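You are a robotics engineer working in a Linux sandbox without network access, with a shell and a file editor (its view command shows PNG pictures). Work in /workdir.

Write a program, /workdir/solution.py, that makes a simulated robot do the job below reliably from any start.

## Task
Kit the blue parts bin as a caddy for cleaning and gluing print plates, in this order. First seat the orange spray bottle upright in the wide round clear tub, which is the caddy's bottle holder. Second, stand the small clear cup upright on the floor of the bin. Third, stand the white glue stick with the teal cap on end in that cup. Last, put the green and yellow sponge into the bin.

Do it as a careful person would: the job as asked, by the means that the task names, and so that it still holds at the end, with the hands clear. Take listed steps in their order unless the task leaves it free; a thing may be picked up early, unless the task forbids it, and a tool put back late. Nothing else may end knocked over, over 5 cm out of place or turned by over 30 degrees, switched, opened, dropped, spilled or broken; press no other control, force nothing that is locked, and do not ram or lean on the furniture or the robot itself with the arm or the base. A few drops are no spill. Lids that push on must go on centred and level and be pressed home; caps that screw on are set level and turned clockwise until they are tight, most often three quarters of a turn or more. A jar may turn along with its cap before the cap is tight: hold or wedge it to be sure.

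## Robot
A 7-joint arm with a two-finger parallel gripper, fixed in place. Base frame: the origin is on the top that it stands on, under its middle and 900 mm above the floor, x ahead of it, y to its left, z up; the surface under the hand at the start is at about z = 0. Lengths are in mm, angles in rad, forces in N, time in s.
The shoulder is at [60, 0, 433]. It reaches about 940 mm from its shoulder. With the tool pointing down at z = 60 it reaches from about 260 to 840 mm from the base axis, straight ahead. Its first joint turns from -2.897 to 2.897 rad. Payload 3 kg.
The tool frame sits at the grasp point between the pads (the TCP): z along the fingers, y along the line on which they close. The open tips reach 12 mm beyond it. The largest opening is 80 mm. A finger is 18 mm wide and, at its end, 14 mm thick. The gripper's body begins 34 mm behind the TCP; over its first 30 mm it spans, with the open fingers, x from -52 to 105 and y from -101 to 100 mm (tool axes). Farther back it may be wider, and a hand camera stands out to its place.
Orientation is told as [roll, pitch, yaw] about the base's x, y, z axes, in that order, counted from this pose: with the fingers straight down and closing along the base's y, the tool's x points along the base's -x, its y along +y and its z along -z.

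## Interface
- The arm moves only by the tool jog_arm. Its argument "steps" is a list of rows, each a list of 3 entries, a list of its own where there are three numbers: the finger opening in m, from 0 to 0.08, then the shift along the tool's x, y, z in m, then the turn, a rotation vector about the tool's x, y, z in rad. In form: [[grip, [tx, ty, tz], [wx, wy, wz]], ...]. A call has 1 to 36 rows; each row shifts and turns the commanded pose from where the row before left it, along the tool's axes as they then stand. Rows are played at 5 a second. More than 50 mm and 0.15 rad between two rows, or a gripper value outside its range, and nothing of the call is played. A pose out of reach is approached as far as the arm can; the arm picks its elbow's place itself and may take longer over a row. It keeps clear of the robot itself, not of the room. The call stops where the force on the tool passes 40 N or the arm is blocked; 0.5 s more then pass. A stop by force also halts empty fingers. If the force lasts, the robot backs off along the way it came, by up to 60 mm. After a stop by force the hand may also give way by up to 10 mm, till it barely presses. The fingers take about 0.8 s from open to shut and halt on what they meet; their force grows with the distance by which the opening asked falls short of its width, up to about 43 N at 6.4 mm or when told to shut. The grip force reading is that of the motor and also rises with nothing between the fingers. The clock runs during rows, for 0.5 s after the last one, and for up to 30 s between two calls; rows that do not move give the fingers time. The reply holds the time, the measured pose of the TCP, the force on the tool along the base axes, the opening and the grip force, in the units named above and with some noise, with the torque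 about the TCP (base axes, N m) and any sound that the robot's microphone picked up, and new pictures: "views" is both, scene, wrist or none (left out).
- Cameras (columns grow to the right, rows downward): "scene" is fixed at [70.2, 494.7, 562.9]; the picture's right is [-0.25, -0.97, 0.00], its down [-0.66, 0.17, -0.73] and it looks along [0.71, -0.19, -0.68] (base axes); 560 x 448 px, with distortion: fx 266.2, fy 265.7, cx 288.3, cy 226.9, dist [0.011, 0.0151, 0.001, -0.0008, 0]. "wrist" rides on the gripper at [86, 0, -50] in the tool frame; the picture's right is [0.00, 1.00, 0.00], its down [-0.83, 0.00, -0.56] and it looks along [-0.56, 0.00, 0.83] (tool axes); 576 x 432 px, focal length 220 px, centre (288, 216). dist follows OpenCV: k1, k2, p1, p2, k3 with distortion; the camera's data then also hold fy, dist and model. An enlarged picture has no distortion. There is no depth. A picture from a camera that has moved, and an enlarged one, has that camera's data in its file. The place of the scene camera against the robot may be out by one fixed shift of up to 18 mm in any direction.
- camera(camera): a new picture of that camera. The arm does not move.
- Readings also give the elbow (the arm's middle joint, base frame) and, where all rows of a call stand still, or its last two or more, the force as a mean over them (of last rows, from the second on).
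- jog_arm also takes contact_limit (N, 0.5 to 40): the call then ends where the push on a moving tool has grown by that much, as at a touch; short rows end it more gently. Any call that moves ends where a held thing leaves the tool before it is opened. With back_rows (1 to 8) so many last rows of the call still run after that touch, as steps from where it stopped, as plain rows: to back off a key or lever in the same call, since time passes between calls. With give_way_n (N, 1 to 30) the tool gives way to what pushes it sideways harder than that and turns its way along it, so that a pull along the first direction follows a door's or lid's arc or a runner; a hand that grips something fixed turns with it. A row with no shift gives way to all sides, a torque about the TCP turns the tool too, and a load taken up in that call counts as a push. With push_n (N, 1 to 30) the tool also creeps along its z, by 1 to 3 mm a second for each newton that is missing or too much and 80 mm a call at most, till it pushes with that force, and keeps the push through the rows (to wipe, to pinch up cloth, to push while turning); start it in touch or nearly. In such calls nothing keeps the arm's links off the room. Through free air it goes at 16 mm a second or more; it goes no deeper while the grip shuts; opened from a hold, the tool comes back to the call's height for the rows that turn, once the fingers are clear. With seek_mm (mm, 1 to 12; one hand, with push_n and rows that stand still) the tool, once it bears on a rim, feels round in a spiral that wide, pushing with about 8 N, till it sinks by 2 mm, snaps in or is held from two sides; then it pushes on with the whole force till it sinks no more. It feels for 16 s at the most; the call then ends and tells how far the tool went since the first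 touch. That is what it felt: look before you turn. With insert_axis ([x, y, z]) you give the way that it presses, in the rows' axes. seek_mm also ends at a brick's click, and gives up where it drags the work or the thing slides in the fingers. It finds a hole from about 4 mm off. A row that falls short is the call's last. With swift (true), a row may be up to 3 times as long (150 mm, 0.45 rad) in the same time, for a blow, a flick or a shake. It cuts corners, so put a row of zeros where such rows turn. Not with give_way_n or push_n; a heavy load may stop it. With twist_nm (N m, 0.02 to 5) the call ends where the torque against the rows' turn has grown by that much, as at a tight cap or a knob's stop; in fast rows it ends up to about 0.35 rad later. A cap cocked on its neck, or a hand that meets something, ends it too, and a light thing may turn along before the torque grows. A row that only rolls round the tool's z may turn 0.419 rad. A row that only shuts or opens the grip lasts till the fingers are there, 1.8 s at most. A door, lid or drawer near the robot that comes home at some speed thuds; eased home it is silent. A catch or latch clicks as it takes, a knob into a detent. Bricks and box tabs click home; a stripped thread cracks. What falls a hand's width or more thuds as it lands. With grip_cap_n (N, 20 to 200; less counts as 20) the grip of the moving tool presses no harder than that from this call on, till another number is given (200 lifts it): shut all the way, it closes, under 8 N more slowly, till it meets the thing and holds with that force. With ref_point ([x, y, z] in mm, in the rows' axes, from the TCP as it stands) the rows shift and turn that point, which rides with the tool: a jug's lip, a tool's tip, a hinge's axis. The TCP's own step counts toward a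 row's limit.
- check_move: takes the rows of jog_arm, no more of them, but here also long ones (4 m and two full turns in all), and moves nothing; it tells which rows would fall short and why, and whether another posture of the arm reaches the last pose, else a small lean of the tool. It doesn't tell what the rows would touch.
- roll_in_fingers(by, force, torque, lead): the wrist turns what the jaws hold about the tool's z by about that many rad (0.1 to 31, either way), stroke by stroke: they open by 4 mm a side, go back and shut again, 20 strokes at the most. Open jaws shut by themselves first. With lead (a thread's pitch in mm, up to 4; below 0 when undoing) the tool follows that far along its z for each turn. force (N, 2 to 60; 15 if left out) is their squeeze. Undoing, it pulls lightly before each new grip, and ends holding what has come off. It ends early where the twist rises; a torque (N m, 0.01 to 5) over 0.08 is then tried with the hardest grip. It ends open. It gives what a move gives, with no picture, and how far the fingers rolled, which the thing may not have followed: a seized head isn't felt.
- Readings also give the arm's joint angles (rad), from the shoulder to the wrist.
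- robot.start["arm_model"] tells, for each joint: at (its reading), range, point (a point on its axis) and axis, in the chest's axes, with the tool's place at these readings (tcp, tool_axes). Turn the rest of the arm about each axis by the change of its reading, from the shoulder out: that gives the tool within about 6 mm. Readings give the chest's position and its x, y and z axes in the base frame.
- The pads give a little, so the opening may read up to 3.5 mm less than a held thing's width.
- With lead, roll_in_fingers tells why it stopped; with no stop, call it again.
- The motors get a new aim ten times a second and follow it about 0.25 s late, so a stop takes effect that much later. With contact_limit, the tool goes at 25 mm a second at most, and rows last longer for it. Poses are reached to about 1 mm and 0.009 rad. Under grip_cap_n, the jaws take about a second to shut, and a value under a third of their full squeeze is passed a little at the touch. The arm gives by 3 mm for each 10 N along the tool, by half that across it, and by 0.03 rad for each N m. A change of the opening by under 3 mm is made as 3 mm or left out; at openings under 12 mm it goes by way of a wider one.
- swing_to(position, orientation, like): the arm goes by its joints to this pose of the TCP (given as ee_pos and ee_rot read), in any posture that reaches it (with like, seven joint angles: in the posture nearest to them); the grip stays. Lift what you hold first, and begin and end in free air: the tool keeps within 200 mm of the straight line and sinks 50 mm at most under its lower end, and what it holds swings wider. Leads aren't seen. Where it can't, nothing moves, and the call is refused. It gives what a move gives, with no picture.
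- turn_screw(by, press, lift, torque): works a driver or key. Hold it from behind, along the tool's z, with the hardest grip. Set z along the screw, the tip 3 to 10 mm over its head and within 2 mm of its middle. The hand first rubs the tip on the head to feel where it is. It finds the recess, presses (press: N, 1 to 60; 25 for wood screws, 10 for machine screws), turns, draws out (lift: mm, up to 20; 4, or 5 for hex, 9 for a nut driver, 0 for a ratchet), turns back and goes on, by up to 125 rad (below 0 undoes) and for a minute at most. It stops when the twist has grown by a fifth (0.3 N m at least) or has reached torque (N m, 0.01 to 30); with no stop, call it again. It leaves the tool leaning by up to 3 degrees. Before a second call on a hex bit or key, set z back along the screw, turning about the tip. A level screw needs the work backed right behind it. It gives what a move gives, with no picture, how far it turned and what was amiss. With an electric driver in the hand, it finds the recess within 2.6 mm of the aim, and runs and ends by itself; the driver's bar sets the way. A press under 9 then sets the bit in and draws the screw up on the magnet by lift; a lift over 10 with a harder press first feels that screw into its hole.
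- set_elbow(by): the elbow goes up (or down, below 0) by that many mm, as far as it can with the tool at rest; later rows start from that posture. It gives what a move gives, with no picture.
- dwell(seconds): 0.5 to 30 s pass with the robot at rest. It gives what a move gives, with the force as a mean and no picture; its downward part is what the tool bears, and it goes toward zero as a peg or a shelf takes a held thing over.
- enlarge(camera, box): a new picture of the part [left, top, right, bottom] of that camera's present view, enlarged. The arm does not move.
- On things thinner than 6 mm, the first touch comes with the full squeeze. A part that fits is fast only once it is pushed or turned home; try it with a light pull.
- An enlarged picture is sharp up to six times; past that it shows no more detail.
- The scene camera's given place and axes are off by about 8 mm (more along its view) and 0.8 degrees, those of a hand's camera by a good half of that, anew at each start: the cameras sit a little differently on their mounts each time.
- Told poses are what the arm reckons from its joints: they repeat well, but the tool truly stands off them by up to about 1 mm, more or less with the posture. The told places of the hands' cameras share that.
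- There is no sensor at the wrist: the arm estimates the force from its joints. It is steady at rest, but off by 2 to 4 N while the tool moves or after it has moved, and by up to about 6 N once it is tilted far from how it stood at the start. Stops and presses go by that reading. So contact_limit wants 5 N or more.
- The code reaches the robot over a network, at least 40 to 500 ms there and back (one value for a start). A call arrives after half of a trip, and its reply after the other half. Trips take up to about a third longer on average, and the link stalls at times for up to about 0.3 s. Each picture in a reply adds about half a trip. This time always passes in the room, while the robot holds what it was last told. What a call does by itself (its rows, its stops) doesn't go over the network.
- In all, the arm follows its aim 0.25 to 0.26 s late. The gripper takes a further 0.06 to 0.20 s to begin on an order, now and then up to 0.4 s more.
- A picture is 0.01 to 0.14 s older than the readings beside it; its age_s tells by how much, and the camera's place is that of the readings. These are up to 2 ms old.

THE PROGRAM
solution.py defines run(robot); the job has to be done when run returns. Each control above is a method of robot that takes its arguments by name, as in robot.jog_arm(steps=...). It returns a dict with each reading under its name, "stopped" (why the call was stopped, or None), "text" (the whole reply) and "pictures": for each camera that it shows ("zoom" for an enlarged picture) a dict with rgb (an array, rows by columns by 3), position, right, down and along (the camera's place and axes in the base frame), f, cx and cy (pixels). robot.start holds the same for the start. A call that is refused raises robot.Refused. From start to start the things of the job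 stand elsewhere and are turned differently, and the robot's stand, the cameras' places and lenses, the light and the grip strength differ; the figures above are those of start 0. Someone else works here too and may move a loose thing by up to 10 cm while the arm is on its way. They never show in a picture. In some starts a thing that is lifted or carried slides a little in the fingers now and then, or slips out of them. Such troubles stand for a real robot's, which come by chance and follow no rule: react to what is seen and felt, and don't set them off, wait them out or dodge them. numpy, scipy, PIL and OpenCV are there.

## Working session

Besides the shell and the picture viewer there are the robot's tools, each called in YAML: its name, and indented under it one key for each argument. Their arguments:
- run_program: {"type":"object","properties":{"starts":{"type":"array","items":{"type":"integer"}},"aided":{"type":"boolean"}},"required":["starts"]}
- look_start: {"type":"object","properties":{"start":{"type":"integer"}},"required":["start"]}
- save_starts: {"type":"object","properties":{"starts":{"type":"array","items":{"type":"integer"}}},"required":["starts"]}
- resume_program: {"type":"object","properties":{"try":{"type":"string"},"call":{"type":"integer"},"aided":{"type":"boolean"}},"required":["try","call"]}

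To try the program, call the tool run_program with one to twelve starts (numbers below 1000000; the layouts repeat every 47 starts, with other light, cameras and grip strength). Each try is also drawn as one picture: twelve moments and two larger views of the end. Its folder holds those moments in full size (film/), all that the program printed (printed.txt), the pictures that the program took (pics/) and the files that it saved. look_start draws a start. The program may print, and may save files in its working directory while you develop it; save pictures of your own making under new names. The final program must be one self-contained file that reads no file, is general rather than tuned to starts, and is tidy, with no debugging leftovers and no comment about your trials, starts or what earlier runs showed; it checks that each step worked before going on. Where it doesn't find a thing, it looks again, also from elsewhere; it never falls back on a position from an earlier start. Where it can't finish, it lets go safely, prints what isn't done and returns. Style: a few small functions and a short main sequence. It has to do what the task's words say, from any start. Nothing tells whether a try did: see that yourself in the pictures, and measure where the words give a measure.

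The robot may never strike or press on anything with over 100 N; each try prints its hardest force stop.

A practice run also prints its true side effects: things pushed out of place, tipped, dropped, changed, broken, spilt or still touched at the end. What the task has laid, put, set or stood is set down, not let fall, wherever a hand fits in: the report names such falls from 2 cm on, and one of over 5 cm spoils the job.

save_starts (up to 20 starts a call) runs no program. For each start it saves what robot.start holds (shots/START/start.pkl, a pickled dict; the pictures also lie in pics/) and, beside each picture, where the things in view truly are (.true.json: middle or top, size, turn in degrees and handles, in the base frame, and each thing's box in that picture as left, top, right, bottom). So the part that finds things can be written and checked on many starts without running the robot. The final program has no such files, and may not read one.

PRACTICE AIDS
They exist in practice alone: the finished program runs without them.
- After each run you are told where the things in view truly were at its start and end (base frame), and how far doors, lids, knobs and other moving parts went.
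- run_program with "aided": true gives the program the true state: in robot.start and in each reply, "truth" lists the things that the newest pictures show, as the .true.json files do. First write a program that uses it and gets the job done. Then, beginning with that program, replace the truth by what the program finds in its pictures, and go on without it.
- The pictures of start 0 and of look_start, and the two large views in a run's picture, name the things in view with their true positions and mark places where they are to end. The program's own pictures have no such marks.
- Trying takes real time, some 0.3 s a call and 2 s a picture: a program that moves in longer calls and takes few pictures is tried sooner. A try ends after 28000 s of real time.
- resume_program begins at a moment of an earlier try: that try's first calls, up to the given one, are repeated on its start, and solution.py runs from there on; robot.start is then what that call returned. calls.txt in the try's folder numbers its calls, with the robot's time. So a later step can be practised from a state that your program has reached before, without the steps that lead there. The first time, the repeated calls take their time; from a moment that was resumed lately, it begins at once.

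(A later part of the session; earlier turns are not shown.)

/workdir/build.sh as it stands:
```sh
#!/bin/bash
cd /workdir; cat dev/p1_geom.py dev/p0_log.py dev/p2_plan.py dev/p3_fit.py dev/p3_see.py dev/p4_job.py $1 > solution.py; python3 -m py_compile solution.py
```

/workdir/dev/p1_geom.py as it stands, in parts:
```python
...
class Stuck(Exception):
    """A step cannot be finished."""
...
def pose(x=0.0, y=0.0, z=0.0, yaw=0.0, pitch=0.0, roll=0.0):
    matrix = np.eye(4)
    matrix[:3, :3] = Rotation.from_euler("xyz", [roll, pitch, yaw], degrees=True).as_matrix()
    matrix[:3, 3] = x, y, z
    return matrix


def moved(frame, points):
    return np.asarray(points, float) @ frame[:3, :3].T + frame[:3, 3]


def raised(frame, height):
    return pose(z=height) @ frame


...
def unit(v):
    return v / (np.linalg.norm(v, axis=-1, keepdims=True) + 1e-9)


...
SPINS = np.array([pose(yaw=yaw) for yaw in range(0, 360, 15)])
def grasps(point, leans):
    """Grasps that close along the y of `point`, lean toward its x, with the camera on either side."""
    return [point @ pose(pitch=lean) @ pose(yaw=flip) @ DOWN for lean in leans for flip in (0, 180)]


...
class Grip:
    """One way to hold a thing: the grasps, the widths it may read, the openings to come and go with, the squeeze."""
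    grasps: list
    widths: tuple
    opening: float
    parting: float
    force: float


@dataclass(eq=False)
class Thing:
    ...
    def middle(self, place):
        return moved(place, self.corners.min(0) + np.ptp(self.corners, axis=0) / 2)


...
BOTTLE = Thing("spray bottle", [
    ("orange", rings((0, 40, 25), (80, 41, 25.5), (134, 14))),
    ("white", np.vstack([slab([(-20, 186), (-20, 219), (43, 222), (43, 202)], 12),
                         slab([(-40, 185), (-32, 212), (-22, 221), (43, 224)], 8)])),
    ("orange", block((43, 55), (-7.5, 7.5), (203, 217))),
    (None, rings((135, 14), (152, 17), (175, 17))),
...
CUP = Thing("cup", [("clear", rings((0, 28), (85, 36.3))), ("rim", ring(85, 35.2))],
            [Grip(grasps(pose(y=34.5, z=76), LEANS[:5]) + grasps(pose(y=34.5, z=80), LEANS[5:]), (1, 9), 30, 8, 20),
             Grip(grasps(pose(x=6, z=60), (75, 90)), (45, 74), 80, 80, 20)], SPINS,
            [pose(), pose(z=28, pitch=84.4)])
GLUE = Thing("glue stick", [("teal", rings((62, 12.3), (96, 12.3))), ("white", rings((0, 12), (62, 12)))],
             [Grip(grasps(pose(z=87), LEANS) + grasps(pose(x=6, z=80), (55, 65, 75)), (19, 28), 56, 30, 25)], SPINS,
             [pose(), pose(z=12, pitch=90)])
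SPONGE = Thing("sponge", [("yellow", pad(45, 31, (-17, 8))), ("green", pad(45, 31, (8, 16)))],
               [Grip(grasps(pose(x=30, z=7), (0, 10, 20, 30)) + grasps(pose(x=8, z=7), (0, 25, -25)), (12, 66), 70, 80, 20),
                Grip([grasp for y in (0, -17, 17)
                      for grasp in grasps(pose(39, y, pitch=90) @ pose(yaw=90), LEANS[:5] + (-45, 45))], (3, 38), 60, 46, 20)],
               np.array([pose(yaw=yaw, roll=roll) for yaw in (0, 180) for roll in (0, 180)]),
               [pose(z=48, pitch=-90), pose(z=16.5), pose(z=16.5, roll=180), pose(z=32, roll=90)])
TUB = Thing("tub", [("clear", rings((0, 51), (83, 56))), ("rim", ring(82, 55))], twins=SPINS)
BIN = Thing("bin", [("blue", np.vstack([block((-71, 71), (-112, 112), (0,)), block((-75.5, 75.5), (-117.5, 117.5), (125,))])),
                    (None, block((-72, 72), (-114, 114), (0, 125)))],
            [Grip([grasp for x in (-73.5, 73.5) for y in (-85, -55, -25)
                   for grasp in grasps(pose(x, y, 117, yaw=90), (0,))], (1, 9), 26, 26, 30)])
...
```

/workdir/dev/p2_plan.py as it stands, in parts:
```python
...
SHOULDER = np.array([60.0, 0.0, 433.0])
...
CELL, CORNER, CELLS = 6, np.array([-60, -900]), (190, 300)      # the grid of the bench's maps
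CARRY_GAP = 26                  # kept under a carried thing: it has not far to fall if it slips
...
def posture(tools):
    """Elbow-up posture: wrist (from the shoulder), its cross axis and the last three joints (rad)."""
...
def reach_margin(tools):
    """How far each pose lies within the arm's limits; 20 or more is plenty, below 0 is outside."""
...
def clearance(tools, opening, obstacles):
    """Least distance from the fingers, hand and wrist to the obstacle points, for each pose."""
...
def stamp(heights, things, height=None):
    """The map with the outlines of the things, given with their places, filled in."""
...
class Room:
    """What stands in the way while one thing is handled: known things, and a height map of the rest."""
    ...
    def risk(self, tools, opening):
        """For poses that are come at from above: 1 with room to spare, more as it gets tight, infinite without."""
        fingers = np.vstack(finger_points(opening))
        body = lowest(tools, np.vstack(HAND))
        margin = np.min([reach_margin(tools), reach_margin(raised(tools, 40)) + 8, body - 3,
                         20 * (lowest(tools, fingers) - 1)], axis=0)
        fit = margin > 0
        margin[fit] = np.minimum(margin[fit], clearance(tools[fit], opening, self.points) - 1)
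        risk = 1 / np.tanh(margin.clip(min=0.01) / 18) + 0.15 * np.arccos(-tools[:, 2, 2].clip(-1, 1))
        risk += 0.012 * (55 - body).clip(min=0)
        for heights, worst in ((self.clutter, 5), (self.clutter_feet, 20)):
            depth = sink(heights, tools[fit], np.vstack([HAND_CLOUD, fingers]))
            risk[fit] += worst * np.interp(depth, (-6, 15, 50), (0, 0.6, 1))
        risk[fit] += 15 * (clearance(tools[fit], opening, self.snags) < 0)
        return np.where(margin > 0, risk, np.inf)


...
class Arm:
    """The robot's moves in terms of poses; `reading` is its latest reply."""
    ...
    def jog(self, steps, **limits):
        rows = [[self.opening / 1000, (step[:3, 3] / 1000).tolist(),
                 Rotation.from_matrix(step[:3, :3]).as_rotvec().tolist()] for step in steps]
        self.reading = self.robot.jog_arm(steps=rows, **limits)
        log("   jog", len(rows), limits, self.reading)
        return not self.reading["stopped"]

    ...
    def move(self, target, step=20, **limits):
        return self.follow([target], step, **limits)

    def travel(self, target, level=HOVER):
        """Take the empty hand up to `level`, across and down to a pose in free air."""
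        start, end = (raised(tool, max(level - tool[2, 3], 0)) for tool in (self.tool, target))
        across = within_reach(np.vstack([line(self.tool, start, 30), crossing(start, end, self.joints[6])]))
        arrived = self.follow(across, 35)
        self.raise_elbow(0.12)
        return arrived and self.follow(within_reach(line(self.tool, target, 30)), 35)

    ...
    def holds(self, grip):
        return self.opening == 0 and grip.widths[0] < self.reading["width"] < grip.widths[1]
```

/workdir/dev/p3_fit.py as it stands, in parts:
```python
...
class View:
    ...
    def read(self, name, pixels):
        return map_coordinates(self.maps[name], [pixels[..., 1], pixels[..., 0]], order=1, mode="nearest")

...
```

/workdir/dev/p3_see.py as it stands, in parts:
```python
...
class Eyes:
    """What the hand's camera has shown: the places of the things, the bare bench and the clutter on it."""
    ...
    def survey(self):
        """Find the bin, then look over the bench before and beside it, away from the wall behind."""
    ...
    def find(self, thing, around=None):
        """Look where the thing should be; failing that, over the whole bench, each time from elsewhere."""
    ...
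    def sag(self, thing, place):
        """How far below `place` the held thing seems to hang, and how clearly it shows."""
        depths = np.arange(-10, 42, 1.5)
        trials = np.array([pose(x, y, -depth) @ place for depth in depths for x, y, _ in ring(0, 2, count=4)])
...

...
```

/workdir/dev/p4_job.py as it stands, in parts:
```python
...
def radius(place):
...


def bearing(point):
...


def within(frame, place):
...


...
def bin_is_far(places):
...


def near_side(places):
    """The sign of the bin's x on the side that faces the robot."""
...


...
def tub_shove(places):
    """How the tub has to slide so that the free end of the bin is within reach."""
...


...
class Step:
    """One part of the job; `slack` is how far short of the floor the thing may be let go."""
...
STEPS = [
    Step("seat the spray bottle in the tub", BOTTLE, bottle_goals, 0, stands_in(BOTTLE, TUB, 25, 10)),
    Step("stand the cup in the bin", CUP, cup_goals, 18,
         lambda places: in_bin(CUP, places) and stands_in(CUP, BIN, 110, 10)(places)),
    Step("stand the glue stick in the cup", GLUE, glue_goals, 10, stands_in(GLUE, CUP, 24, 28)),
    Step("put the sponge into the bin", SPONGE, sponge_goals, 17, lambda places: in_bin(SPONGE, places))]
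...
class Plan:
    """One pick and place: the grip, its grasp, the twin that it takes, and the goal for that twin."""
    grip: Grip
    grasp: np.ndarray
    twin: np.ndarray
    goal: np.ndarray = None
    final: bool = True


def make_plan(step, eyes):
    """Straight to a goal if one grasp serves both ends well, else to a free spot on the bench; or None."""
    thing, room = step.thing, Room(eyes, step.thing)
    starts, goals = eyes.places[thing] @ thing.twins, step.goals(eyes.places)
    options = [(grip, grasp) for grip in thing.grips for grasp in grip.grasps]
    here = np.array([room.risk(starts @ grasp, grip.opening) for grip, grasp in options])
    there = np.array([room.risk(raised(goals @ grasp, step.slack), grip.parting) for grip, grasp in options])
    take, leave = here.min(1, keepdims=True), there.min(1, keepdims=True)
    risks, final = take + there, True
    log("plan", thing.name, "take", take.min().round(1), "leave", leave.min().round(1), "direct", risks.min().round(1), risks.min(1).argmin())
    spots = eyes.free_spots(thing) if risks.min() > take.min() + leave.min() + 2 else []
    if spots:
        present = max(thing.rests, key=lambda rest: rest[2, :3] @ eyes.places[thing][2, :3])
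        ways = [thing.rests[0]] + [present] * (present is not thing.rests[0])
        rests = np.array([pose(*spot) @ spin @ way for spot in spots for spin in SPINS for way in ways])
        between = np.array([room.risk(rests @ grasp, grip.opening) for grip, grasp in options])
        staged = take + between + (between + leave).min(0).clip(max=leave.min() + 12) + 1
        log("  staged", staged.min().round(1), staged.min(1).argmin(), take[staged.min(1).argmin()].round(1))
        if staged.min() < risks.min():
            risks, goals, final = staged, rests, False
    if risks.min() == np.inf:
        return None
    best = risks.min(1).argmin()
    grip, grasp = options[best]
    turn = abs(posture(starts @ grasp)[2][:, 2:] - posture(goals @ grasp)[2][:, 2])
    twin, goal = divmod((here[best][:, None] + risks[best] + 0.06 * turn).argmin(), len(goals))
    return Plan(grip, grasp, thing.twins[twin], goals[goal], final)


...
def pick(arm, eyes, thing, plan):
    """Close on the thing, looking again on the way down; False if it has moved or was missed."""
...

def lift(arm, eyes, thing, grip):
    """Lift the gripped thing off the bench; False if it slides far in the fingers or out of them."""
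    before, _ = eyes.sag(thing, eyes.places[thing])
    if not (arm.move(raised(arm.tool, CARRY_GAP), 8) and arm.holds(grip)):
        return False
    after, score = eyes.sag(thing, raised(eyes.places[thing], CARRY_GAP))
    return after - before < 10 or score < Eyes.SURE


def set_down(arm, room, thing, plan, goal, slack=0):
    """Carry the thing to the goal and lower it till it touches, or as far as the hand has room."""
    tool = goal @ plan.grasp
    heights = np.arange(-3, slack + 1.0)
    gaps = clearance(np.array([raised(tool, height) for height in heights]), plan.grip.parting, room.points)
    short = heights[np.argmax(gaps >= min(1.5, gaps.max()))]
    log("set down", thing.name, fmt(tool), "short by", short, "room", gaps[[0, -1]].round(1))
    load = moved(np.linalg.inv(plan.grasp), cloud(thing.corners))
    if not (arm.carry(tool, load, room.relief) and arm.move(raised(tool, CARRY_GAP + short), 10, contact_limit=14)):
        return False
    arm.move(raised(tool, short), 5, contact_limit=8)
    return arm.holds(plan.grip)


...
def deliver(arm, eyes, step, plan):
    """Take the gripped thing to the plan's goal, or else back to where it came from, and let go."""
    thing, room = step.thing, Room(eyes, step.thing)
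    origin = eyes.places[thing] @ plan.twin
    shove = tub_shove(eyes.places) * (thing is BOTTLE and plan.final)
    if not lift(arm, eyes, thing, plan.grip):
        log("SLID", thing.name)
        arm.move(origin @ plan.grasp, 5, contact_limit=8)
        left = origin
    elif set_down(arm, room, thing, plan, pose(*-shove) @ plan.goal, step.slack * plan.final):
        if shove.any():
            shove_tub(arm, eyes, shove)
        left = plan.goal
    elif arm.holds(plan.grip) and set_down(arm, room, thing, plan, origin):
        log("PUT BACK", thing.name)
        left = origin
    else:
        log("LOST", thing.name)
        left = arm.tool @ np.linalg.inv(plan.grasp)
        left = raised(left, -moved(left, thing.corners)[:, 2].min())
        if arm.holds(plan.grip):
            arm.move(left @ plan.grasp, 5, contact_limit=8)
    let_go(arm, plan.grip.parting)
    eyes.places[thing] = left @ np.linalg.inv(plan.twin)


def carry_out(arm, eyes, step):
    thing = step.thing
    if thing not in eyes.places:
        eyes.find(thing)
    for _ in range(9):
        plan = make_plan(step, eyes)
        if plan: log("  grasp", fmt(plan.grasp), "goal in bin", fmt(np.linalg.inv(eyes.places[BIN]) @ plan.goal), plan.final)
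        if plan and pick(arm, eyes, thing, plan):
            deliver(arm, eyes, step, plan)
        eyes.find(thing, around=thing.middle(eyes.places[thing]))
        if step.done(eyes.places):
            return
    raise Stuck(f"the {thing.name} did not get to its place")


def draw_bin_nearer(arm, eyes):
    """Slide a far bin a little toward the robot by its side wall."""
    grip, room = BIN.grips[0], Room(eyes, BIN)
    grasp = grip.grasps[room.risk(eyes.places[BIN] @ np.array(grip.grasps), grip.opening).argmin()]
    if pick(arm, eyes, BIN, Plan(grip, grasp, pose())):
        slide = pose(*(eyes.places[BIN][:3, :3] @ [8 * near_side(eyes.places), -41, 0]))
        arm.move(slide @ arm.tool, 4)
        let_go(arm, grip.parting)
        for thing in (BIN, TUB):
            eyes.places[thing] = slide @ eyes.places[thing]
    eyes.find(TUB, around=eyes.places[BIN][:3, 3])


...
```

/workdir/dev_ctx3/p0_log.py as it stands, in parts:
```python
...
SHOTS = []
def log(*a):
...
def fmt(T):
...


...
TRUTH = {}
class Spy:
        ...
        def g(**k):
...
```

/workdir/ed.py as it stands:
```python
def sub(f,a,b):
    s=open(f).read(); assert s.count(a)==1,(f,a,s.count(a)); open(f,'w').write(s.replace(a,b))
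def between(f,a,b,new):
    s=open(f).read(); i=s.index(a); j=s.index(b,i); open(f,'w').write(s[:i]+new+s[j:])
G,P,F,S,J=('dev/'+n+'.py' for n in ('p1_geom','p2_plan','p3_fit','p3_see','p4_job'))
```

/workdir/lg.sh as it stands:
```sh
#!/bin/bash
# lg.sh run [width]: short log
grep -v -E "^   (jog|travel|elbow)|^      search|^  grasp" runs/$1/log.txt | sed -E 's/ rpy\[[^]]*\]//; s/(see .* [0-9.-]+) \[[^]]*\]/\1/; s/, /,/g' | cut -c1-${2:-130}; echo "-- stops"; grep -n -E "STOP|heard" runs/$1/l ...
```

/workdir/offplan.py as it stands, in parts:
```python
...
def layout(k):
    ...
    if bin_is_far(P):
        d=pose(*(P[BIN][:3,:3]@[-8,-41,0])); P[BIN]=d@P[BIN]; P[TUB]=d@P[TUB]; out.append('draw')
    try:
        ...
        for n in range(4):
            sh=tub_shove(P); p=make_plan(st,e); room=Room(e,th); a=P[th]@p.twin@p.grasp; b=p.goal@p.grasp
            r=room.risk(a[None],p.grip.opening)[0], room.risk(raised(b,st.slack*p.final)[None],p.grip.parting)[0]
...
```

```bash
cd /workdir && python3 - <<'E'
from ed import *
sub(G,'''    """One way to hold a thing: the grasps, the widths it may read, the openings to come and go with, the squeeze."""
    grasps: list
    widths: tuple
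    opening: float
    parting: float
    force: float
''','''    """One way to hold a thing: the grasps, the widths it may read, the openings to come and go with, the squeeze
    and, if closing tips the thing toward the hand, what the grasps have become by then."""
    grasps: list
    widths: tuple
    opening: float
    parting: float
    force: float
    settled: list = None
''')
sub(G,'''             Grip(grasps(pose(x=6, z=60), (75, 90)), (45, 74), 80, 80, 20)], SPINS,''','''             Grip(grasps(pose(x=6, z=60), (75, 90, 105)), (45, 74), 80, 80, 20),
             Grip([grasp for y, z in ((45, 72), (55, 68), (65, 65)) for grasp in grasps(pose(y=y, z=z, roll=-31), (0,))],
                  (1, 9), 80, 8, 20, 3 * grasps(pose(y=34.5, z=76), (0,)))], SPINS,''')
sub(G,"grasps(pose(x=6, z=80), (55, 65, 75))","grasps(pose(x=6, z=80), (55, 65, 75, 90, 105))")
sub(P,"clearance(tools[fit], opening, self.points) - 1)","clearance(tools[fit], opening, self.points) + 2)")
sub(P,"1 / np.tanh(margin.clip(min=0.01) / 18)","1 / np.tanh(margin.clip(min=0.01) / 22)")
sub(J,'''    """One pick and place: the grip, its grasp, the twin that it takes, and the goal for that twin."""
    grip: Grip
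    grasp: np.ndarray
''','''    """One pick and place: the grip, its grasp before and after closing, the twin that it takes, and its goal."""
    grip: Grip
    grasp: np.ndarray
    held: np.ndarray
''')
s=open(J).read()
s=s.replace("options = [(grip, grasp) for grip in thing.grips for grasp in grip.grasps]","options = [(grip, *pair) for grip in thing.grips for pair in zip(grip.grasps, grip.settled or grip.grasps)]")
s=s.replace("here = np.array([room.risk(starts @ grasp, grip.opening) for grip, grasp in options])","here = np.array([room.risk(starts @ grasp, grip.opening) + 4 * (grasp is not held) for grip, grasp, held in options])")
s=s.replace("there = np.array([room.risk(raised(goals @ grasp, step.slack), grip.parting) for grip, grasp in options])","there = np.array([room.risk(raised(goals @ held, step.slack), grip.parting) for grip, _, held in options])")
s=s.replace("between = np.array([room.risk(rests @ grasp, grip.opening) for grip, grasp in options])","between = np.array([room.risk(rests @ held, grip.opening) for grip, _, held in options])")
s=s.replace("    grip, grasp = options[best]\n","    grip, grasp, held = options[best]\n").replace("posture(goals @ grasp)","posture(goals @ held)").replace("Plan(grip, grasp, thing.twins[twin]","Plan(grip, grasp, held, thing.twins[twin]")
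s=s.replace("Plan(grip, grasp, pose())","Plan(grip, grasp, grasp, pose())")
s=s.replace("[8 * near_side(eyes.places), -41, 0]","[6 * near_side(eyes.places), -45, 0]")
open(J,'w').write(s)
between(J,"def lift(","def set_down(",'''def lift(arm, eyes, thing, plan):
    """Lift the gripped thing off the bench; False if it slides far in the fingers or out of them."""
    place = arm.tool @ np.linalg.inv(plan.twin @ plan.held)
    before, _ = eyes.sag(thing, place)
    if not (arm.move(raised(arm.tool, CARRY_GAP), 8) and arm.holds(plan.grip)):
        return False
    after, score = eyes.sag(thing, raised(place, CARRY_GAP))
    return after - before < 10 or score < Eyes.SURE


''')
s=open(J).read()
s=s.replace("    tool = goal @ plan.grasp\n","    tool = goal @ plan.held\n").replace("moved(np.linalg.inv(plan.grasp), cloud","moved(np.linalg.inv(plan.held), cloud")
s=s.replace("lift(arm, eyes, thing, plan.grip)","lift(arm, eyes, thing, plan)").replace("left = arm.tool @ np.linalg.inv(plan.grasp)","left = arm.tool @ np.linalg.inv(plan.held)").replace("arm.move(left @ plan.grasp, 5","arm.move(left @ plan.held, 5")
s=s.replace('''    for _ in range(9):
        plan = make_plan(step, eyes)''','''    for _ in range(9):
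        if step.done(eyes.places):
            return
        plan = make_plan(step, eyes)''').replace('''        if step.done(eyes.places):
            return
    raise Stuck(f"the {thing.name} did not get to its place")''','''    if not step.done(eyes.places):
        raise Stuck(f"the {thing.name} did not get to its place")''')
open(J,'w').write(s)
E
sed -i 's/b=p.goal@p.grasp/b=p.goal@p.held/; s/\[-8,-41,0\]/[-6,-44,0]/' offplan.py t15.py
cat > t20.py <<'E'
# feasibility of recovery: thing at random poses
from offplan import *
mode=sys.argv[1]; rng=np.random.default_rng(int(sys.argv[2])); N=int(sys.argv[3])
n={'cup':1,'cuplie':1,'glue':2,'bottle':0,'sponge':3}[mode]; st=STEPS[n]; th=st.thing
for _ in range(N):
    k=rng.integers(47); e=layout(k); P=e.places
    if bin_is_far(P):
        d=pose(*(P[BIN][:3,:3]@[-6,-44,0])); P[BIN]=d@P[BIN]; P[TUB]=d@P[TUB]
    for s in STEPS[:n]:
        sh=tub_shove(P); P[s.thing]=s.goals(P)[0]
        if s.thing is BOTTLE: P[TUB]=pose(*sh)@P[TUB]
    p0=P.pop(th)
    for _ in range(1000):
        if mode=='cup':
            a=rng.uniform(0,6.283); d=rng.uniform(55,90); p=pose(d*np.cos(a),d*np.sin(a))@p0
        else:
            c=p0[:2,3]+rng.uniform(0,.7)*(P[BIN][:2,3]-p0[:2,3])+rng.normal(0,50,2)
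            rest=th.rests[rng.integers(1,len(th.rests))]; p=pose(*c,0,rng.uniform(0,360))@pose(*-th.middle(rest)[:2])@rest
        me=stamp(np.zeros(CELLS,np.float32),[(th,p)],1)>0
        if (stamp(e.bare,P.items(),0)[me]>0).all(): break
    P[th]=p; out=[f"{k} r{radius(p):.0f} {within(P[BIN],pose(*th.middle(p)))[:2].round()}"]
    for i in range(5):
        pl=make_plan(st,e)
        if pl is None: out.append('NONE'); break
        room=Room(e,th); a=P[th]@pl.twin@pl.grasp; b=pl.goal@pl.held
        r=room.risk(a[None],pl.grip.opening)[0], room.risk(raised(b,st.slack*pl.final)[None],pl.grip.parting)[0]
        lean=lambda t:np.degrees(np.arccos(-t[2,2].clip(-1,1)))
        out.append(f"g{[g is pl.grip for g in th.grips].index(True)} {r[0]:.1f}/{r[1]:.1f} L{lean(a):.0f}/{lean(b):.0f}"+(" lie" if pl.goal[2,2]<.5 and th is not SPONGE else "")+" >")
        P[th]=pl.goal
        if pl.final: break
    else: out.append('LOOP')
    print(' '.join(out),flush=True)
E
(python3 t20.py glue 0 30 > o1.txt 2>&1 & python3 t20.py cuplie 0 24 > o2.txt 2>&1; wait); cat o1.txt; echo; cat o2.txt
```

```text
39 r455 [-248. -113.] g0 1.1/1.8 L0/90 > g0 1.0/2.7 L0/0 >
29 r386 [-289. -427.] g0 2.3/1.8 L0/90 > g0 1.0/2.7 L0/0 >
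35 r365 [-208. -390.] g0 14.5/1.8 L0/90 > g0 1.1/2.9 L18/18 >
18 r208 [-206. -408.] g0 10.6/1.8 L0/90 > g0 1.0/2.7 L0/0 >
33 r486 [-270. -106.] g0 4.5/2.4 L35/55 > g0 1.0/2.7 L0/0 >
34 r398 [-274. -284.] g0 2.7/1.8 L0/90 > g0 1.0/2.7 L0/0 >
44 r570 [-216.  -86.] g0 5.5/1.5 L15/75 > g0 1.0/2.7 L0/0 >
22 r583 [-203.  -36.] g0 1.1/1.8 L0/90 > g0 1.0/2.7 L0/0 >
23 r526 [-198. -100.] g0 7.4/2.4 L35/55 > g0 1.0/2.7 L0/0 >
15 r393 [-203. -310.] g0 1.3/1.8 L0/90 > g0 1.1/2.8 L10/10 >
43 r301 [-176. -321.] g0 20.5/1.4 L15/75 > g0 1.0/2.7 L0/0 >
19 r693 [-300.   20.] g0 1.1/1.9 L0/90 > g0 1.0/2.7 L0/0 >
0 r627 [-213.  -24.] g0 9.2/2.0 L0/90 > g0 1.0/2.7 L0/0 >
19 r509 [-260. -102.] g0 1.5/1.8 L0/90 > g0 1.0/2.7 L0/0 >
12 r270 [-234. -377.] NONE
18 r261 [-205. -422.] g0 16.4/26.8 L15/105 > g0 1.0/2.7 L0/0 >
1 r224 [-184. -405.] g0 21.3/1.8 L0/90 > g0 1.0/2.7 L0/0 >
26 r444 [-246. -157.] g0 1.2/1.8 L0/90 > g0 1.0/2.7 L0/0 >
13 r464 [-274. -167.] g0 1.1/1.8 L0/90 > g0 1.0/2.7 L0/0 >
16 r351 [-224. -381.] g0 1.8/1.8 L0/90 > g0 1.1/2.9 L18/18 >
44 r453 [-207. -120.] g0 6.2/1.8 L0/90 > g0 1.0/2.7 L0/0 >
18 r322 [-201. -349.] g0 19.4/1.8 L0/90 > g0 1.0/2.7 L0/0 >
23 r558 [-351.  -86.] g0 1.1/1.9 L0/90 > g0 1.0/2.7 L0/0 >
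8 r506 [-262. -132.] g0 2.5/1.8 L0/90 > g0 1.0/2.7 L0/0 >
5 r464 [-217. -271.] g0 16.1/1.8 L0/90 > g0 1.1/2.9 L18/18 >
41 r548 [-195. -143.] g0 4.9/1.8 L0/90 > g0 1.0/2.7 L0/0 >
17 r572 [-139. -128.] g0 4.5/2.4 L35/55 > g0 1.0/2.8 L5/5 >
27 r367 [-241. -358.] g0 3.0/1.4 L15/75 > g0 1.0/2.7 L0/0 >
15 r381 [-279. -245.] g0 1.1/1.8 L0/90 > g0 1.1/2.8 L10/10 >
3 r294 [-198. -458.] NONE

39 r752 [-248.  128.] g0 3.7/1.5 L39/45 > g0 1.0/2.6 L0/0 >
29 r638 [-330. -140.] g0 1.9/1.1 L51/35 > g0 1.0/2.6 L0/0 >
1 r742 [-219.  126.] NONE
25 r897 [-190.  278.] NONE
18 r722 [-295.   75.] g2 1.8/2.6 L58/0 >
36 r776 [-257.  151.] NONE
36 r808 [-302.  109.] g1 1.1/2.1 L9/75 > g0 1.0/2.6 L0/0 >
2 r812 [-284.   63.] NONE
2 r825 [-279.   44.] g0 1.6/1.5 L39/45 > g0 1.0/2.6 L0/0 >
17 r853 [-321.  111.] g0 1.7/1.5 L39/45 > g0 1.0/2.6 L0/0 >
10 r551 [-220.  -42.] g1 1.2/5.3 L6/90 > g0 1.0/2.6 L0/0 >
36 r825 [-218.  154.] g1 4.9/2.1 L17/75 > g0 1.0/2.6 L0/0 >
10 r683 [-284.  102.] g1 2.5/2.1 L17/75 > g0 1.0/2.6 L0/0 >
22 r506 [-187. -139.] g1 6.8/2.1 L17/75 > g0 1.0/2.6 L0/0 >
14 r471 [-251.  -82.] g0 1.8/1.1 L51/35 > g0 1.0/2.6 L0/0 >
0 r619 [-204.   30.] g0 1.5/1.5 L42/45 > g0 1.0/2.6 L0/0 >
44 r540 [-225.  -43.] g1 4.1/2.1 L9/75 > g0 1.0/2.6 L0/0 >
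33 r688 [-200.   40.] g1 1.3/2.1 L17/75 > g0 1.0/2.6 L0/0 >
35 r819 [-292.  141.] NONE
24 r895 [-307.  219.] g2 5.3/2.6 L64/0 >
43 r760 [-260.   80.] g1 1.1/2.1 L9/75 > g0 1.0/2.6 L0/0 >
28 r691 [-247.  110.] g1 1.1/2.3 L9/75 > g0 1.0/2.6 L0/0 >
23 r730 [-222.  111.] g1 3.5/5.3 L6/90 > g0 1.0/2.6 L0/0 >
8 r666 [-278.   36.] g1 1.1/2.1 L9/75 > g0 1.0/2.6 L0/0 >
```

```bash
cd /workdir && python3 - <<'E'
from ed import *
sub(J,"    here = np.array([room.risk(starts @ grasp, grip.opening) + 4 * (grasp is not held) for grip, grasp, held in options])",
"""    tipping = 4 if eyes.places[thing][2, 2] > 0.9 else np.inf
    here = np.array([room.risk(starts @ grasp, grip.opening) + (tipping if grip.settled else 0)
                     for grip, grasp, _ in options])""")
s=open('t20.py').read()
s=s.replace("if pl is None: out.append('NONE'); break","""if pl is None:
            out.append('NONE'); room=Room(e,th)
            from t17 import why
            ws=[(w.min(1).max(),gi,j,w[w.min(1).argmax()]) for gi,g in enumerate(th.grips) for j,gr in enumerate(g.grasps) for w in [why(room,P[th]@th.twins@gr,g.opening)]]
            out+= [f"\\n      {gi} {j} {w}" for _,gi,j,w in sorted(ws,key=lambda x:-x[0])[:3]]; break""")
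open('t20.py','w').write(s)
E
(python3 t20.py cup 0 40 > o1.txt 2>&1 & python3 t20.py cuplie 0 24 > o2.txt 2>&1; wait); grep -A3 -E "NONE|g2|g1" o1.txt | grep -E "NONE|g2|g1|^  "; echo; grep -A3 NONE o2.txt
```

```text
41 r899 [-233.  256.] g2 1.3/2.6 L31/0 >
46 r867 [-212.  209.] g2 1.3/2.6 L31/0 >
17 r891 [-277.  195.] g2 1.3/2.6 L31/0 >

1 r742 [-219.  126.] NONE 
      1 5 [49.8 57.8 40.  24.1 40.5] 
      1 4 [38.  46.1 56.9 24.1 40.5] 
      1 2 [-15.7  11.9  68.7  25.9  40.5]
25 r897 [-190.  278.] NONE 
      2 4 [-14.8  12.2  13.5  36.6 -12.4] 
      2 5 [-14.8  12.2  21.8  36.6 -12.4] 
      2 2 [-32.6  -1.3   6.8  29.8 -14.3]
--
36 r776 [-257.  151.] NONE 
      1 5 [31.9 57.9 34.2 10.3 61.1] 
      1 2 [ 7.6 37.9 12.6 -0.4 79.4] 
      1 3 [ 7.6 37.9 12.6 -0.4 79.4]
--
2 r812 [-284.   63.] NONE 
      1 2 [20.9 46.7 12.6 -0.4 43.2] 
      1 3 [20.9 46.7 12.6 -0.4 43.2] 
      1 4 [14.3 45.2  6.4 -2.  43.4]
--
35 r819 [-292.  141.] NONE 
      1 4 [-18.5  16.1   6.4  -2.  105.5] 
      1 5 [-18.5  16.1   6.4  -2.  105.5] 
      1 2 [-36.5  -4.5 -14.7 -10.7  72.7]
24 r895 [-307.  219.] NONE 
      2 4 [ 4.8 13.7 13.5 36.6 42.3] 
      2 5 [ 4.8 13.7 21.8 36.6 42.3] 
      2 3 [-8.3 14.6 15.  29.8 33.6]
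```

```bash
cd /workdir && python3 - <<'E'
from ed import *
sub(G,"pose(z=28, pitch=84.4)","pose(z=28, pitch=-84.4)")
sub(G,"pose(z=12, pitch=90)","pose(z=12, pitch=-90)")
E
cat > dev/x_hook.py <<'E'

def run(robot):
    robot = Spy(robot); arm = Arm(robot); eyes = Eyes(arm)
    try:
        eyes.survey()
        eyes.find(TUB, around=eyes.places[BIN][:3, 3])
        g = CUP.grips[2]; full = list(g.grasps); keepg = list(CUP.grips)
        for n in (2, 1, 0):
            g.grasps = full[2 * n:2 * n + 2]; g.settled = g.settled[:2]; CUP.grips = [g]
            for _ in range(3):
                home = eyes.places[CUP].copy()
                step = Step("x", CUP, lambda p: home @ pose() @ SPINS, 0, None)
                home = pose(*(SHOULDER[:2] + 760 * unit(home[:2, 3] - SHOULDER[:2]))) if radius(home) > 760 else home
                plan = make_plan(step, eyes)
                log("  grasp", fmt(plan.grasp), plan.final)
                ok = pick(arm, eyes, CUP, plan)
                if ok:
                    log("TRUTH", TRUTH["rinsing cup"])
                    deliver(arm, eyes, step, plan)
                eyes.find(CUP, around=CUP.middle(eyes.places[CUP]))
                if ok: break
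        h = bearing(eyes.places[CUP][:3, 3])
        for r in (905, 915, 920, 925, 930):
            c = pose(*SHOULDER[:2], 0, h) @ pose(r) @ pose(yaw=90)
            t = c @ full[4]
            t = max((c @ full[4], c @ full[5]), key=lambda t: reach_margin(t[None])[0])
            if r == 905: arm.travel(raised(t, 80))
            arm.move(raised(t, 30)); arm.move(t, 10, contact_limit=9); arm.jog([np.eye(4)] * 2)
            log("REACH", r, reach_margin(t[None]).round(1), (arm.tool - t)[:3, 3].round(1), arm.reading)
    finally: pickle.dump(SHOTS, open("shots.pkl", "wb"))
E
./build.sh dev/x_hook.py; python3 t20.py cuplie 0 24 | grep -v "^  " | grep -E "NONE|LOOP|lie"
```

```text
4 r725 [-241.  143.] g1 1.0/1.0 L6/6 lie > g1 1.4/2.1 L17/75 > g0 1.0/2.6 L0/0 >
21 r790 [-194.  135.] NONE 
```

run_program:
  starts: [21,42]
  aided: true

```text
start 21: the program crashed; ended at 127 s after 46 calls; force stops 0; side effects: none; picture: runs/014_start21/film.png
truly, at the start (base frame, mm): alcohol spray bottle middle [765.0, -52.0, 112.0], turned 31.0 degrees; sample tub middle [700.0, -300.0, 45.0], turned 180.0 degrees; rinsing cup middle [921.0, -35.0, 43.0], turned 69.0 degrees; sample bin top [750.0, -300.0, 4.0], turned -90.0 degrees; glue stick middle [297.0, -130.0, 49.0], turned 89.0 degrees; sponge middle [590.0, -200.0, 16.0]; parts bin middle [750.0, -300.0, 63.0], turned -90.0 degrees; plastic scraper middle [412.0, -225.0, 6.0], turned 180.0 degrees; kitchen scale tare button middle [235.0, -189.0, 19.0], slid to -0.0 (shut 0.0, open 2.0); kitchen scale middle [290.0, -275.0, 9.0], turned 180.0 degrees; sanding block middle [480.0, -220.0, 15.0], turned -92.0 degrees
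truly, at the end (base frame, mm): alcohol spray bottle middle [765.0, -52.0, 112.0], turned 31.0 degrees; sample tub middle [700.0, -300.0, 45.0], turned 180.0 degrees; rinsing cup middle [921.0, -35.0, 43.0], turned 69.0 degrees; sample bin top [750.0, -300.0, 4.0], turned -90.0 degrees; glue stick middle [297.0, -130.0, 49.0], turned 89.0 degrees; sponge middle [590.0, -200.0, 16.0]; parts bin middle [750.0, -300.0, 63.0], turned -90.0 degrees; small spray bottle trigger middle [738.0, -68.0, 180.0], turned to -0.0 degrees (shut 0.0, open 20.0); penguin figurine middle [789.0, -169.0, 27.0], turned -160.0 degrees; gnome figurine middle [845.0, -172.0, 37.0], turned 165.0 degrees; fox figurine middle [729.0, -168.0, 25.0], turned 170.0 degrees; chick figurine middle [680.0, -172.0, 20.0], turned -150.0 degrees; owl figurine middle [899.0, -168.0, 30.0], turned -170.0 degrees; printed box lid middle [550.0, -330.0, 11.0], turned 180.0 degrees; print offcut middle [596.0, -426.0, 9.0], turned 180.0 degrees; scrap tin middle [590.0, -445.0, 30.0], turned 180.0 degrees
truly, parts that move: kitchen scale tare button slides from 0 (shut) to 2 (open) mm: -0 at the start, -0 to -0 on the way, -0 at the end; small spray bottle trigger turns from 0 (shut) to 20 (open) degrees: -0 at the start, -0 to -0 on the way, -0 at the end
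Traceback (most recent call last):
  File "solution.py", line 1138, in run
    log("  grasp", fmt(plan.grasp), plan.final)
                       ^^^^^^^^^^
AttributeError: 'NoneType' object has no attribute 'grasp'

start 42: the program crashed; ended at 121 s after 52 calls; force stops 0; side effects: none; picture: runs/014_start42/film.png
truly, at the start (base frame, mm): alcohol spray bottle middle [559.0, 512.0, 112.0], turned -133.0 degrees; sample tub middle [672.0, 248.0, 45.0], turned -135.0 degrees; rinsing cup middle [610.0, 656.0, 43.0], turned 138.0 degrees; sample bin top [707.0, 283.0, 4.0], turned -45.0 degrees; glue stick middle [508.0, 385.0, 49.0], turned -34.0 degrees; sponge middle [474.0, 267.0, 16.0]; parts bin middle [707.0, 283.0, 63.0], turned -45.0 degrees; squirrel figurine middle [505.0, 13.0, 28.0], turned 175.0 degrees; kitchen scale middle [364.0, -25.0, 9.0], turned -135.0 degrees; filament spool middle [530.0, -205.0, 34.0], turned -115.0 degrees; filament spool middle [775.0, -68.0, 563.0], turned -135.0 degrees; plastic scraper middle [415.0, 97.0, 6.0], turned -135.0 degrees; toy sailboat middle [319.0, -157.0, 24.0], turned -125.0 degrees; kitchen scale tare button middle [264.0, -3.0, 19.0], slid to -0.0 (shut 0.0, open 2.0); sanding block middle [460.0, 149.0, 15.0], turned -47.0 degrees; cracked print middle [264.0, -104.0, 14.0], turned -155.0 degrees
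truly, at the end (base frame, mm): alcohol spray bottle middle [559.0, 512.0, 112.0], turned -133.0 degrees; sample tub middle [672.0, 248.0, 45.0], turned -135.0 degrees; rinsing cup middle [610.0, 656.0, 43.0], turned 138.0 degrees; sample bin top [707.0, 283.0, 4.0], turned -45.0 degrees; glue stick middle [508.0, 385.0, 49.0], turned -34.0 degrees; sponge middle [474.0, 267.0, 16.0]; parts bin middle [707.0, 283.0, 63.0], turned -45.0 degrees; small spray bottle trigger middle [580.0, 534.0, 180.0], turned to -0.0 degrees (shut 0.0, open 20.0); penguin figurine middle [642.0, 403.0, 27.0], turned -115.0 degrees; fox figurine middle [599.0, 362.0, 25.0], turned -145.0 degrees; gnome figurine middle [683.0, 441.0, 37.0], turned -150.0 degrees; chick figurine middle [567.0, 324.0, 20.0], turned -105.0 degrees; owl figurine middle [719.0, 482.0, 30.0], turned -125.0 degrees; printed box lid middle [587.0, 120.0, 11.0], turned -135.0 degrees; scrap tin middle [696.0, 67.0, 30.0], turned -135.0 degrees; print offcut middle [706.0, 50.0, 9.0], turned -123.0 degrees
truly, parts that move: kitchen scale tare button slides from 0 (shut) to 2 (open) mm: -0 at the start, -0 to -0 on the way, -0 at the end; small spray bottle trigger turns from 0 (shut) to 20 (open) degrees: -0 at the start, -0 to -0 on the way, -0 at the end
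Traceback (most recent call last):
  File "solution.py", line 1138, in run
    log("  grasp", fmt(plan.grasp), plan.final)
                       ^^^^^^^^^^
AttributeError: 'NoneType' object has no attribute 'grasp'
```

```bash
cd /workdir && sed -i 's/        g = CUP.grips\[2\]/        carry_out(arm, eyes, STEPS[0])\n        g = CUP.grips[2]/' dev/x_hook.py && ./build.sh dev/x_hook.py
```

```text
(no output)
```

run_program:
  starts: [21,42]
  aided: true

```text
start 21: the program ran to its end; ended at 473 s after 214 calls; force stops 1, the hardest at 40 N; side effects: bead cup is still touched; picture: runs/015_start21/film.png
truly, at the start (base frame, mm): alcohol spray bottle middle [765.0, -52.0, 112.0], turned 31.0 degrees; sample tub middle [700.0, -300.0, 45.0], turned 180.0 degrees; rinsing cup middle [921.0, -35.0, 43.0], turned 69.0 degrees; sample bin top [750.0, -300.0, 4.0], turned -90.0 degrees; glue stick middle [297.0, -130.0, 49.0], turned 89.0 degrees; sponge middle [590.0, -200.0, 16.0]; parts bin middle [750.0, -300.0, 63.0], turned -90.0 degrees; plastic scraper middle [412.0, -225.0, 6.0], turned 180.0 degrees; kitchen scale tare button middle [235.0, -189.0, 19.0], slid to -0.0 (shut 0.0, open 2.0); kitchen scale middle [290.0, -275.0, 9.0], turned 180.0 degrees; sanding block middle [480.0, -220.0, 15.0], turned -92.0 degrees
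truly, at the end (base frame, mm): alcohol spray bottle middle [694.0, -304.0, 120.0], turned 60.0 degrees; sample tub middle [700.0, -300.0, 45.0], turned 180.0 degrees; rinsing cup middle [829.0, -86.0, 44.0], turned 23.0 degrees; glue stick middle [297.0, -130.0, 49.0], turned 89.0 degrees; sponge middle [590.0, -200.0, 16.0]; parts bin middle [750.0, -300.0, 63.0], turned -90.0 degrees; owl figurine middle [899.0, -168.0, 30.0], turned -170.0 degrees; gnome figurine middle [845.0, -172.0, 37.0], turned 165.0 degrees; penguin figurine middle [789.0, -169.0, 27.0], turned -160.0 degrees; fox figurine middle [729.0, -168.0, 25.0], turned 170.0 degrees; plywood tile middle [1095.0, -268.0, 3.0], turned 180.0 degrees; chick figurine middle [680.0, -172.0, 20.0], turned -150.0 degrees; cracked beehive figurine middle [1150.0, -211.0, 22.0], turned -38.0 degrees; small toad figurine middle [1206.0, -147.0, 9.0], turned -64.0 degrees; toad figurine middle [1217.0, -215.0, 20.0], turned 165.0 degrees; cracked printed ball middle [1245.0, -138.0, 17.0], turned 19.0 degrees
truly, parts that move: kitchen scale tare button slides from 0 (shut) to 2 (open) mm: -0 at the start, -0 to -0 on the way, -0 at the end; small spray bottle trigger turns from 0 (shut) to 20 (open) degrees: -0 at the start, -0 to -0 on the way, -0 at the end

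start 42: the program crashed; ended at 187 s after 79 calls; force stops 0; side effects: none; picture: runs/015_start42/film.png
truly, at the start (base frame, mm): alcohol spray bottle middle [559.0, 512.0, 112.0], turned -133.0 degrees; sample tub middle [672.0, 248.0, 45.0], turned -135.0 degrees; rinsing cup middle [610.0, 656.0, 43.0], turned 138.0 degrees; sample bin top [707.0, 283.0, 4.0], turned -45.0 degrees; glue stick middle [508.0, 385.0, 49.0], turned -34.0 degrees; sponge middle [474.0, 267.0, 16.0]; parts bin middle [707.0, 283.0, 63.0], turned -45.0 degrees; squirrel figurine middle [505.0, 13.0, 28.0], turned 175.0 degrees; kitchen scale middle [364.0, -25.0, 9.0], turned -135.0 degrees; filament spool middle [530.0, -205.0, 34.0], turned -115.0 degrees; filament spool middle [775.0, -68.0, 563.0], turned -135.0 degrees; plastic scraper middle [415.0, 97.0, 6.0], turned -135.0 degrees; toy sailboat middle [319.0, -157.0, 24.0], turned -125.0 degrees; kitchen scale tare button middle [264.0, -3.0, 19.0], slid to -0.0 (shut 0.0, open 2.0); sanding block middle [460.0, 149.0, 15.0], turned -47.0 degrees; cracked print middle [264.0, -104.0, 14.0], turned -155.0 degrees
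truly, at the end (base frame, mm): alcohol spray bottle middle [665.0, 256.0, 120.0], turned -75.0 degrees; sample tub middle [672.0, 248.0, 45.0], turned -135.0 degrees; rinsing cup middle [610.0, 656.0, 43.0], turned 138.0 degrees; sample bin top [707.0, 283.0, 4.0], turned -45.0 degrees; glue stick middle [508.0, 385.0, 49.0], turned -34.0 degrees; sponge middle [474.0, 267.0, 16.0]; parts bin middle [707.0, 283.0, 63.0], turned -45.0 degrees; small spray bottle trigger middle [657.0, 285.0, 188.0], turned to -0.0 degrees (shut 0.0, open 20.0); penguin figurine middle [642.0, 403.0, 27.0], turned -115.0 degrees; fox figurine middle [599.0, 362.0, 25.0], turned -145.0 degrees; gnome figurine middle [683.0, 441.0, 37.0], turned -150.0 degrees; chick figurine middle [567.0, 324.0, 20.0], turned -105.0 degrees; owl figurine middle [719.0, 482.0, 30.0], turned -125.0 degrees; printed box lid middle [587.0, 120.0, 11.0], turned -135.0 degrees; scrap tin middle [696.0, 67.0, 30.0], turned -135.0 degrees; print offcut middle [706.0, 50.0, 9.0], turned -123.0 degrees
truly, parts that move: kitchen scale tare button slides from 0 (shut) to 2 (open) mm: -0 at the start, -0 to -0 on the way, -0 at the end; small spray bottle trigger turns from 0 (shut) to 20 (open) degrees: -0 at the start, -0 to -0 on the way, -0 at the end
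Traceback (most recent call last):
  File "solution.py", line 1139, in run
    log("  grasp", fmt(plan.grasp), plan.final)
                       ^^^^^^^^^^
AttributeError: 'NoneType' object has no attribute 'grasp'
```

```bash
cd /workdir; ./lg.sh 015_start21 230 | grep -v "study \(bin\|tub\)" | awk 'NR>17' | cut -c1-230; grep REACH runs/015_start21/log.txt | cut -c1-330; tail -3 runs/015_start42/log.txt
```

```text
see #21 near by spray bottle 0.35 err [3.3,1.0,-4.0] yaw 0.5
see #21 tilted spray bottle 0.45 err [3.4,1.1,1.4] yaw 0.8
see #21 tilted spray bottle 0.45 err [2.5,0.7,1.7] yaw -0.2
see #21 tilted spray bottle 0.32 err [9.7,11.3,-4.6] yaw -176.0
plan cup take 5.3 leave 1.0 direct 6.3 1
see #22 confirm cup 0.71 err [1.4,-1.3,0.0]
see #23 confirm cup 0.02 err [45.9,63.9,0.0]
see #26 study cup 0.00 err [47.5,64.7,0.0]
see #26 near by cup 0.69 err [1.9,0.2,0.0]
see #26 tilted cup 0.69 err [1.7,-1.0,-0.2]
see #26 tilted cup 0.69 err [1.7,-1.0,-0.2]
see #26 tilted cup 0.69 err [1.7,-1.0,-0.2]
plan cup take 5.4 leave 1.0 direct 6.4 0
see #27 confirm cup 0.65 err [1.6,0.3,0.0]
see #28 confirm cup 0.65 err [1.4,-0.1,0.0]
GRIP cup 3.3
TRUTH {'name': 'rinsing cup','centre': [869.0,-79.0,52.0],'size': [72.0,70.0,85.0],'yaw': 66.0,'tilt': 26,'foot_top_z': [-8.0,113.0]}
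see #29 sag cup 0.38 err [2.1,-4.1,-6.7] tilt 26 8.0
see #30 sag cup 0.33 err [1.1,-4.1,-10.7] tilt 26 11.0
set down cup [814.4,-57.6,76.0] short by -3.0 room [65.3 65.3]
   carry heights [60,62,65,66,65,66,65,64,69,73,73,72,72,58,48]
see #33 study cup 0.70 err [0.8,0.6,0.0]
plan cup take 5.3 leave 1.0 direct 6.4 0
see #34 confirm cup 0.63 err [1.8,-0.4,0.0]
see #35 confirm cup 0.58 err [1.7,-0.3,0.0]
GRIP cup 4.4
TRUTH {'name': 'rinsing cup','centre': [814.0,-80.0,52.0],'size': [72.0,70.0,85.0],'yaw': 49.0,'tilt': 26,'foot_top_z': [-9.0,112.0]}
see #36 sag cup 0.43 err [0.5,-1.9,0.4] tilt 26 5.0
see #37 sag cup 0.44 err [0.5,-1.9,0.4] tilt 26 5.0
set down cup [814.7,-54.8,76.0] short by -3.0 room [68.1 68.1]
   carry heights [53,56,58,61,64,66,67,67,66,66,49,35,26]
see #40 study cup 0.69 err [0.9,0.4,0.0]
plan cup take 5.3 leave 1.0 direct 6.3 1
see #41 confirm cup 0.64 err [0.9,0.6,0.0]
see #42 confirm cup 0.59 err [0.2,-0.3,0.0]
GRIP cup 4.4
TRUTH {'name': 'rinsing cup','centre': [814.0,-90.0,53.0],'size': [72.0,70.0,85.0],'yaw': 39.0,'tilt': 27,'foot_top_z': [-8.0,113.0]}
see #43 sag cup 0.51 err [-0.2,0.9,0.5] tilt 27 8.0
see #44 sag cup 0.54 err [-0.2,0.9,3.5] tilt 27 5.0
set down cup [823.3,-53.1,76.0] short by -3.0 room [68.1 68.1]
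   carry heights [57,58,60,63,67,69,72,70,69,65,51,36,26,26]
see #47 study cup 0.67 err [1.1,0.4,0.0]
REACH 905 [28.1] [ 1.   0.4 17. ] t=456.9 p=[895.8,-92.9,82.0] r=[-0.538,0.002,1.457] F=[2.9,-1.2,0.4] w=7.4 ff=0.1 q=[-0.23,1.36,0.18,0.98,-0.4,0.28,-1.35]
REACH 915 [9.2] [-0.8 -0.3 17. ] t=460.8 p=[903.9,-94.7,82.0] r=[-0.539,-0.003,1.456] F=[3.3,-0.9,1.8] w=7.4 ff=0.0 q=[-0.23,1.41,0.2,0.89,-0.38,0.33,-1.38]
REACH 920 [-0.2] [ 0.1 -0.2 17.6] t=464.6 p=[909.8,-95.2,82.6] r=[-0.539,0.006,1.464] F=[1.7,-0.7,2.4] w=7.4 ff=0.0 q=[-0.23,1.45,0.21,0.81,-0.38,0.36,-1.4] TEXT stops so far: 1,the hardest at 40 N
REACH 925 [-9.6] [ 0.3 -0.2 18.1] t=468.6 p=[915.0,-95.7,83.1] r=[-0.538,-0.005,1.459] F=[2.6,-0.3,2.4] w=7.4 ff=0.1 q=[-0.22,1.49,0.22,0.73,-0.36,0.4,-1.43] TEXT stops so far: 1,the hardest at 40 N
REACH 930 [-19.1] [ 1.6 -0.3 17.1] t=472.7 p=[921.2,-96.4,82.1] r=[-0.539,0.002,1.459] F=[2.7,-1.2,3.9] w=7.4 ff=0.1 q=[-0.19,1.6,0.24,0.52,-0.34,0.5,-1.47] TEXT stops so far: 1,the hardest at 40 N
-- stops
75:   jog 6 {'contact_limit': 8} t=174.7 p=[696.8, -298.5, 208.0] F=[0.8, 0.7, -4.8] w=24.1 ff=27.1 STOP stopped in row 6: the force on the tool changed by as much as was asked; the commanded pose now
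178:   jog 6 {'contact_limit': 8} t=349.6 p=[814.7, -54.0, 81.3] F=[1.3, 0.4, 0.6] w=4.8 ff=16.5 STOP stopped in row 6: the force on the tool changed by as much as was asked; the commanded pose now li
214:   jog 6 {'contact_limit': 8} t=409.7 p=[825.2, -53.2, 82.8] F=[0.3, 0.5, 3.1] w=4.8 ff=16.5 STOP stopped in row 6: the force on the tool changed by as much as was asked; the commanded pose now li
232:   jog 3 {'contact_limit': 9} t=455.7 p=[895.6, -93.1, 81.6] F=[2.8, -1.6, 0.6] w=7.4 ff=0.2 STOP stopped in row 3: the force on the tool changed by as much as was asked; the commanded pose now li
236:   jog 3 {'contact_limit': 9} t=459.7 p=[904.5, -95.1, 82.6] F=[2.7, -0.5, 3.3] w=7.4 ff=0.1 STOP stopped in row 3: the force on the tool changed by as much as was asked; the commanded pose now li
240:   jog 3 {'contact_limit': 9} t=463.4 p=[909.9, -95.0, 81.6] F=[3.0, -1.2, 3.0] w=7.4 ff=0.0 STOP stopped in row 3: the force on the tool passed its limit at 40 N (the readings are from after the 
244:   jog 3 {'contact_limit': 9} t=467.5 p=[915.7, -95.3, 83.0] F=[3.3, -1.0, 4.1] w=7.4 ff=0.1 STOP stopped in row 3: the force on the tool changed by as much as was asked; the commanded pose now li
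248:   jog 3 {'contact_limit': 9} t=471.4 p=[921.1, -96.7, 82.2] F=[-1.3, 1.2, 15.0] w=7.4 ff=0.0 STOP stopped in row 3: the force on the tool changed by as much as was asked; the commanded pose now l
REACH 905 [28.1] [ 1.   0.4 17. ] t=456.9 p=[895.8, -92.9, 82.0] r=[-0.538, 0.002, 1.457] F=[2.9, -1.2, 0.4] w=7.4 ff=0.1 q=[-0.23, 1.36, 0.18, 0.98, -0.4, 0.28, -1.35]
REACH 915 [9.2] [-0.8 -0.3 17. ] t=460.8 p=[903.9, -94.7, 82.0] r=[-0.539, -0.003, 1.456] F=[3.3, -0.9, 1.8] w=7.4 ff=0.0 q=[-0.23, 1.41, 0.2, 0.89, -0.38, 0.33, -1.38]
REACH 920 [-0.2] [ 0.1 -0.2 17.6] t=464.6 p=[909.8, -95.2, 82.6] r=[-0.539, 0.006, 1.464] F=[1.7, -0.7, 2.4] w=7.4 ff=0.0 q=[-0.23, 1.45, 0.21, 0.81, -0.38, 0.36, -1.4] TEXT stops so far: 1, the hardest at 40 N
REACH 925 [-9.6] [ 0.3 -0.2 18.1] t=468.6 p=[915.0, -95.7, 83.1] r=[-0.538, -0.005, 1.459] F=[2.6, -0.3, 2.4] w=7.4 ff=0.1 q=[-0.22, 1.49, 0.22, 0.73, -0.36, 0.4, -1.43] TEXT stops so far: 1, the hardest at 40 N
REACH 930 [-19.1] [ 1.6 -0.3 17.1] t=472.7 p=[921.2, -96.4, 82.1] r=[-0.539, 0.002, 1.459] F=[2.7, -1.2, 3.9] w=7.4 ff=0.1 q=[-0.19, 1.6, 0.24, 0.52, -0.34, 0.5, -1.47] TEXT stops so far: 1, the hardest at 40 N
see #21 tilted spray bottle 0.42 [668.3, 246.4, 10.6] rpy[-0.3, 0.1, 105.4] err [0.8, -2.4, 2.5] yaw 0.4
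see #21 tilted spray bottle 0.31 [668.4, 255.9, 11.9] rpy[1.0, 0.3, -77.9] err [2.9, -7.5, 3.9] yaw 177.1
plan cup take inf leave inf direct inf 0
```

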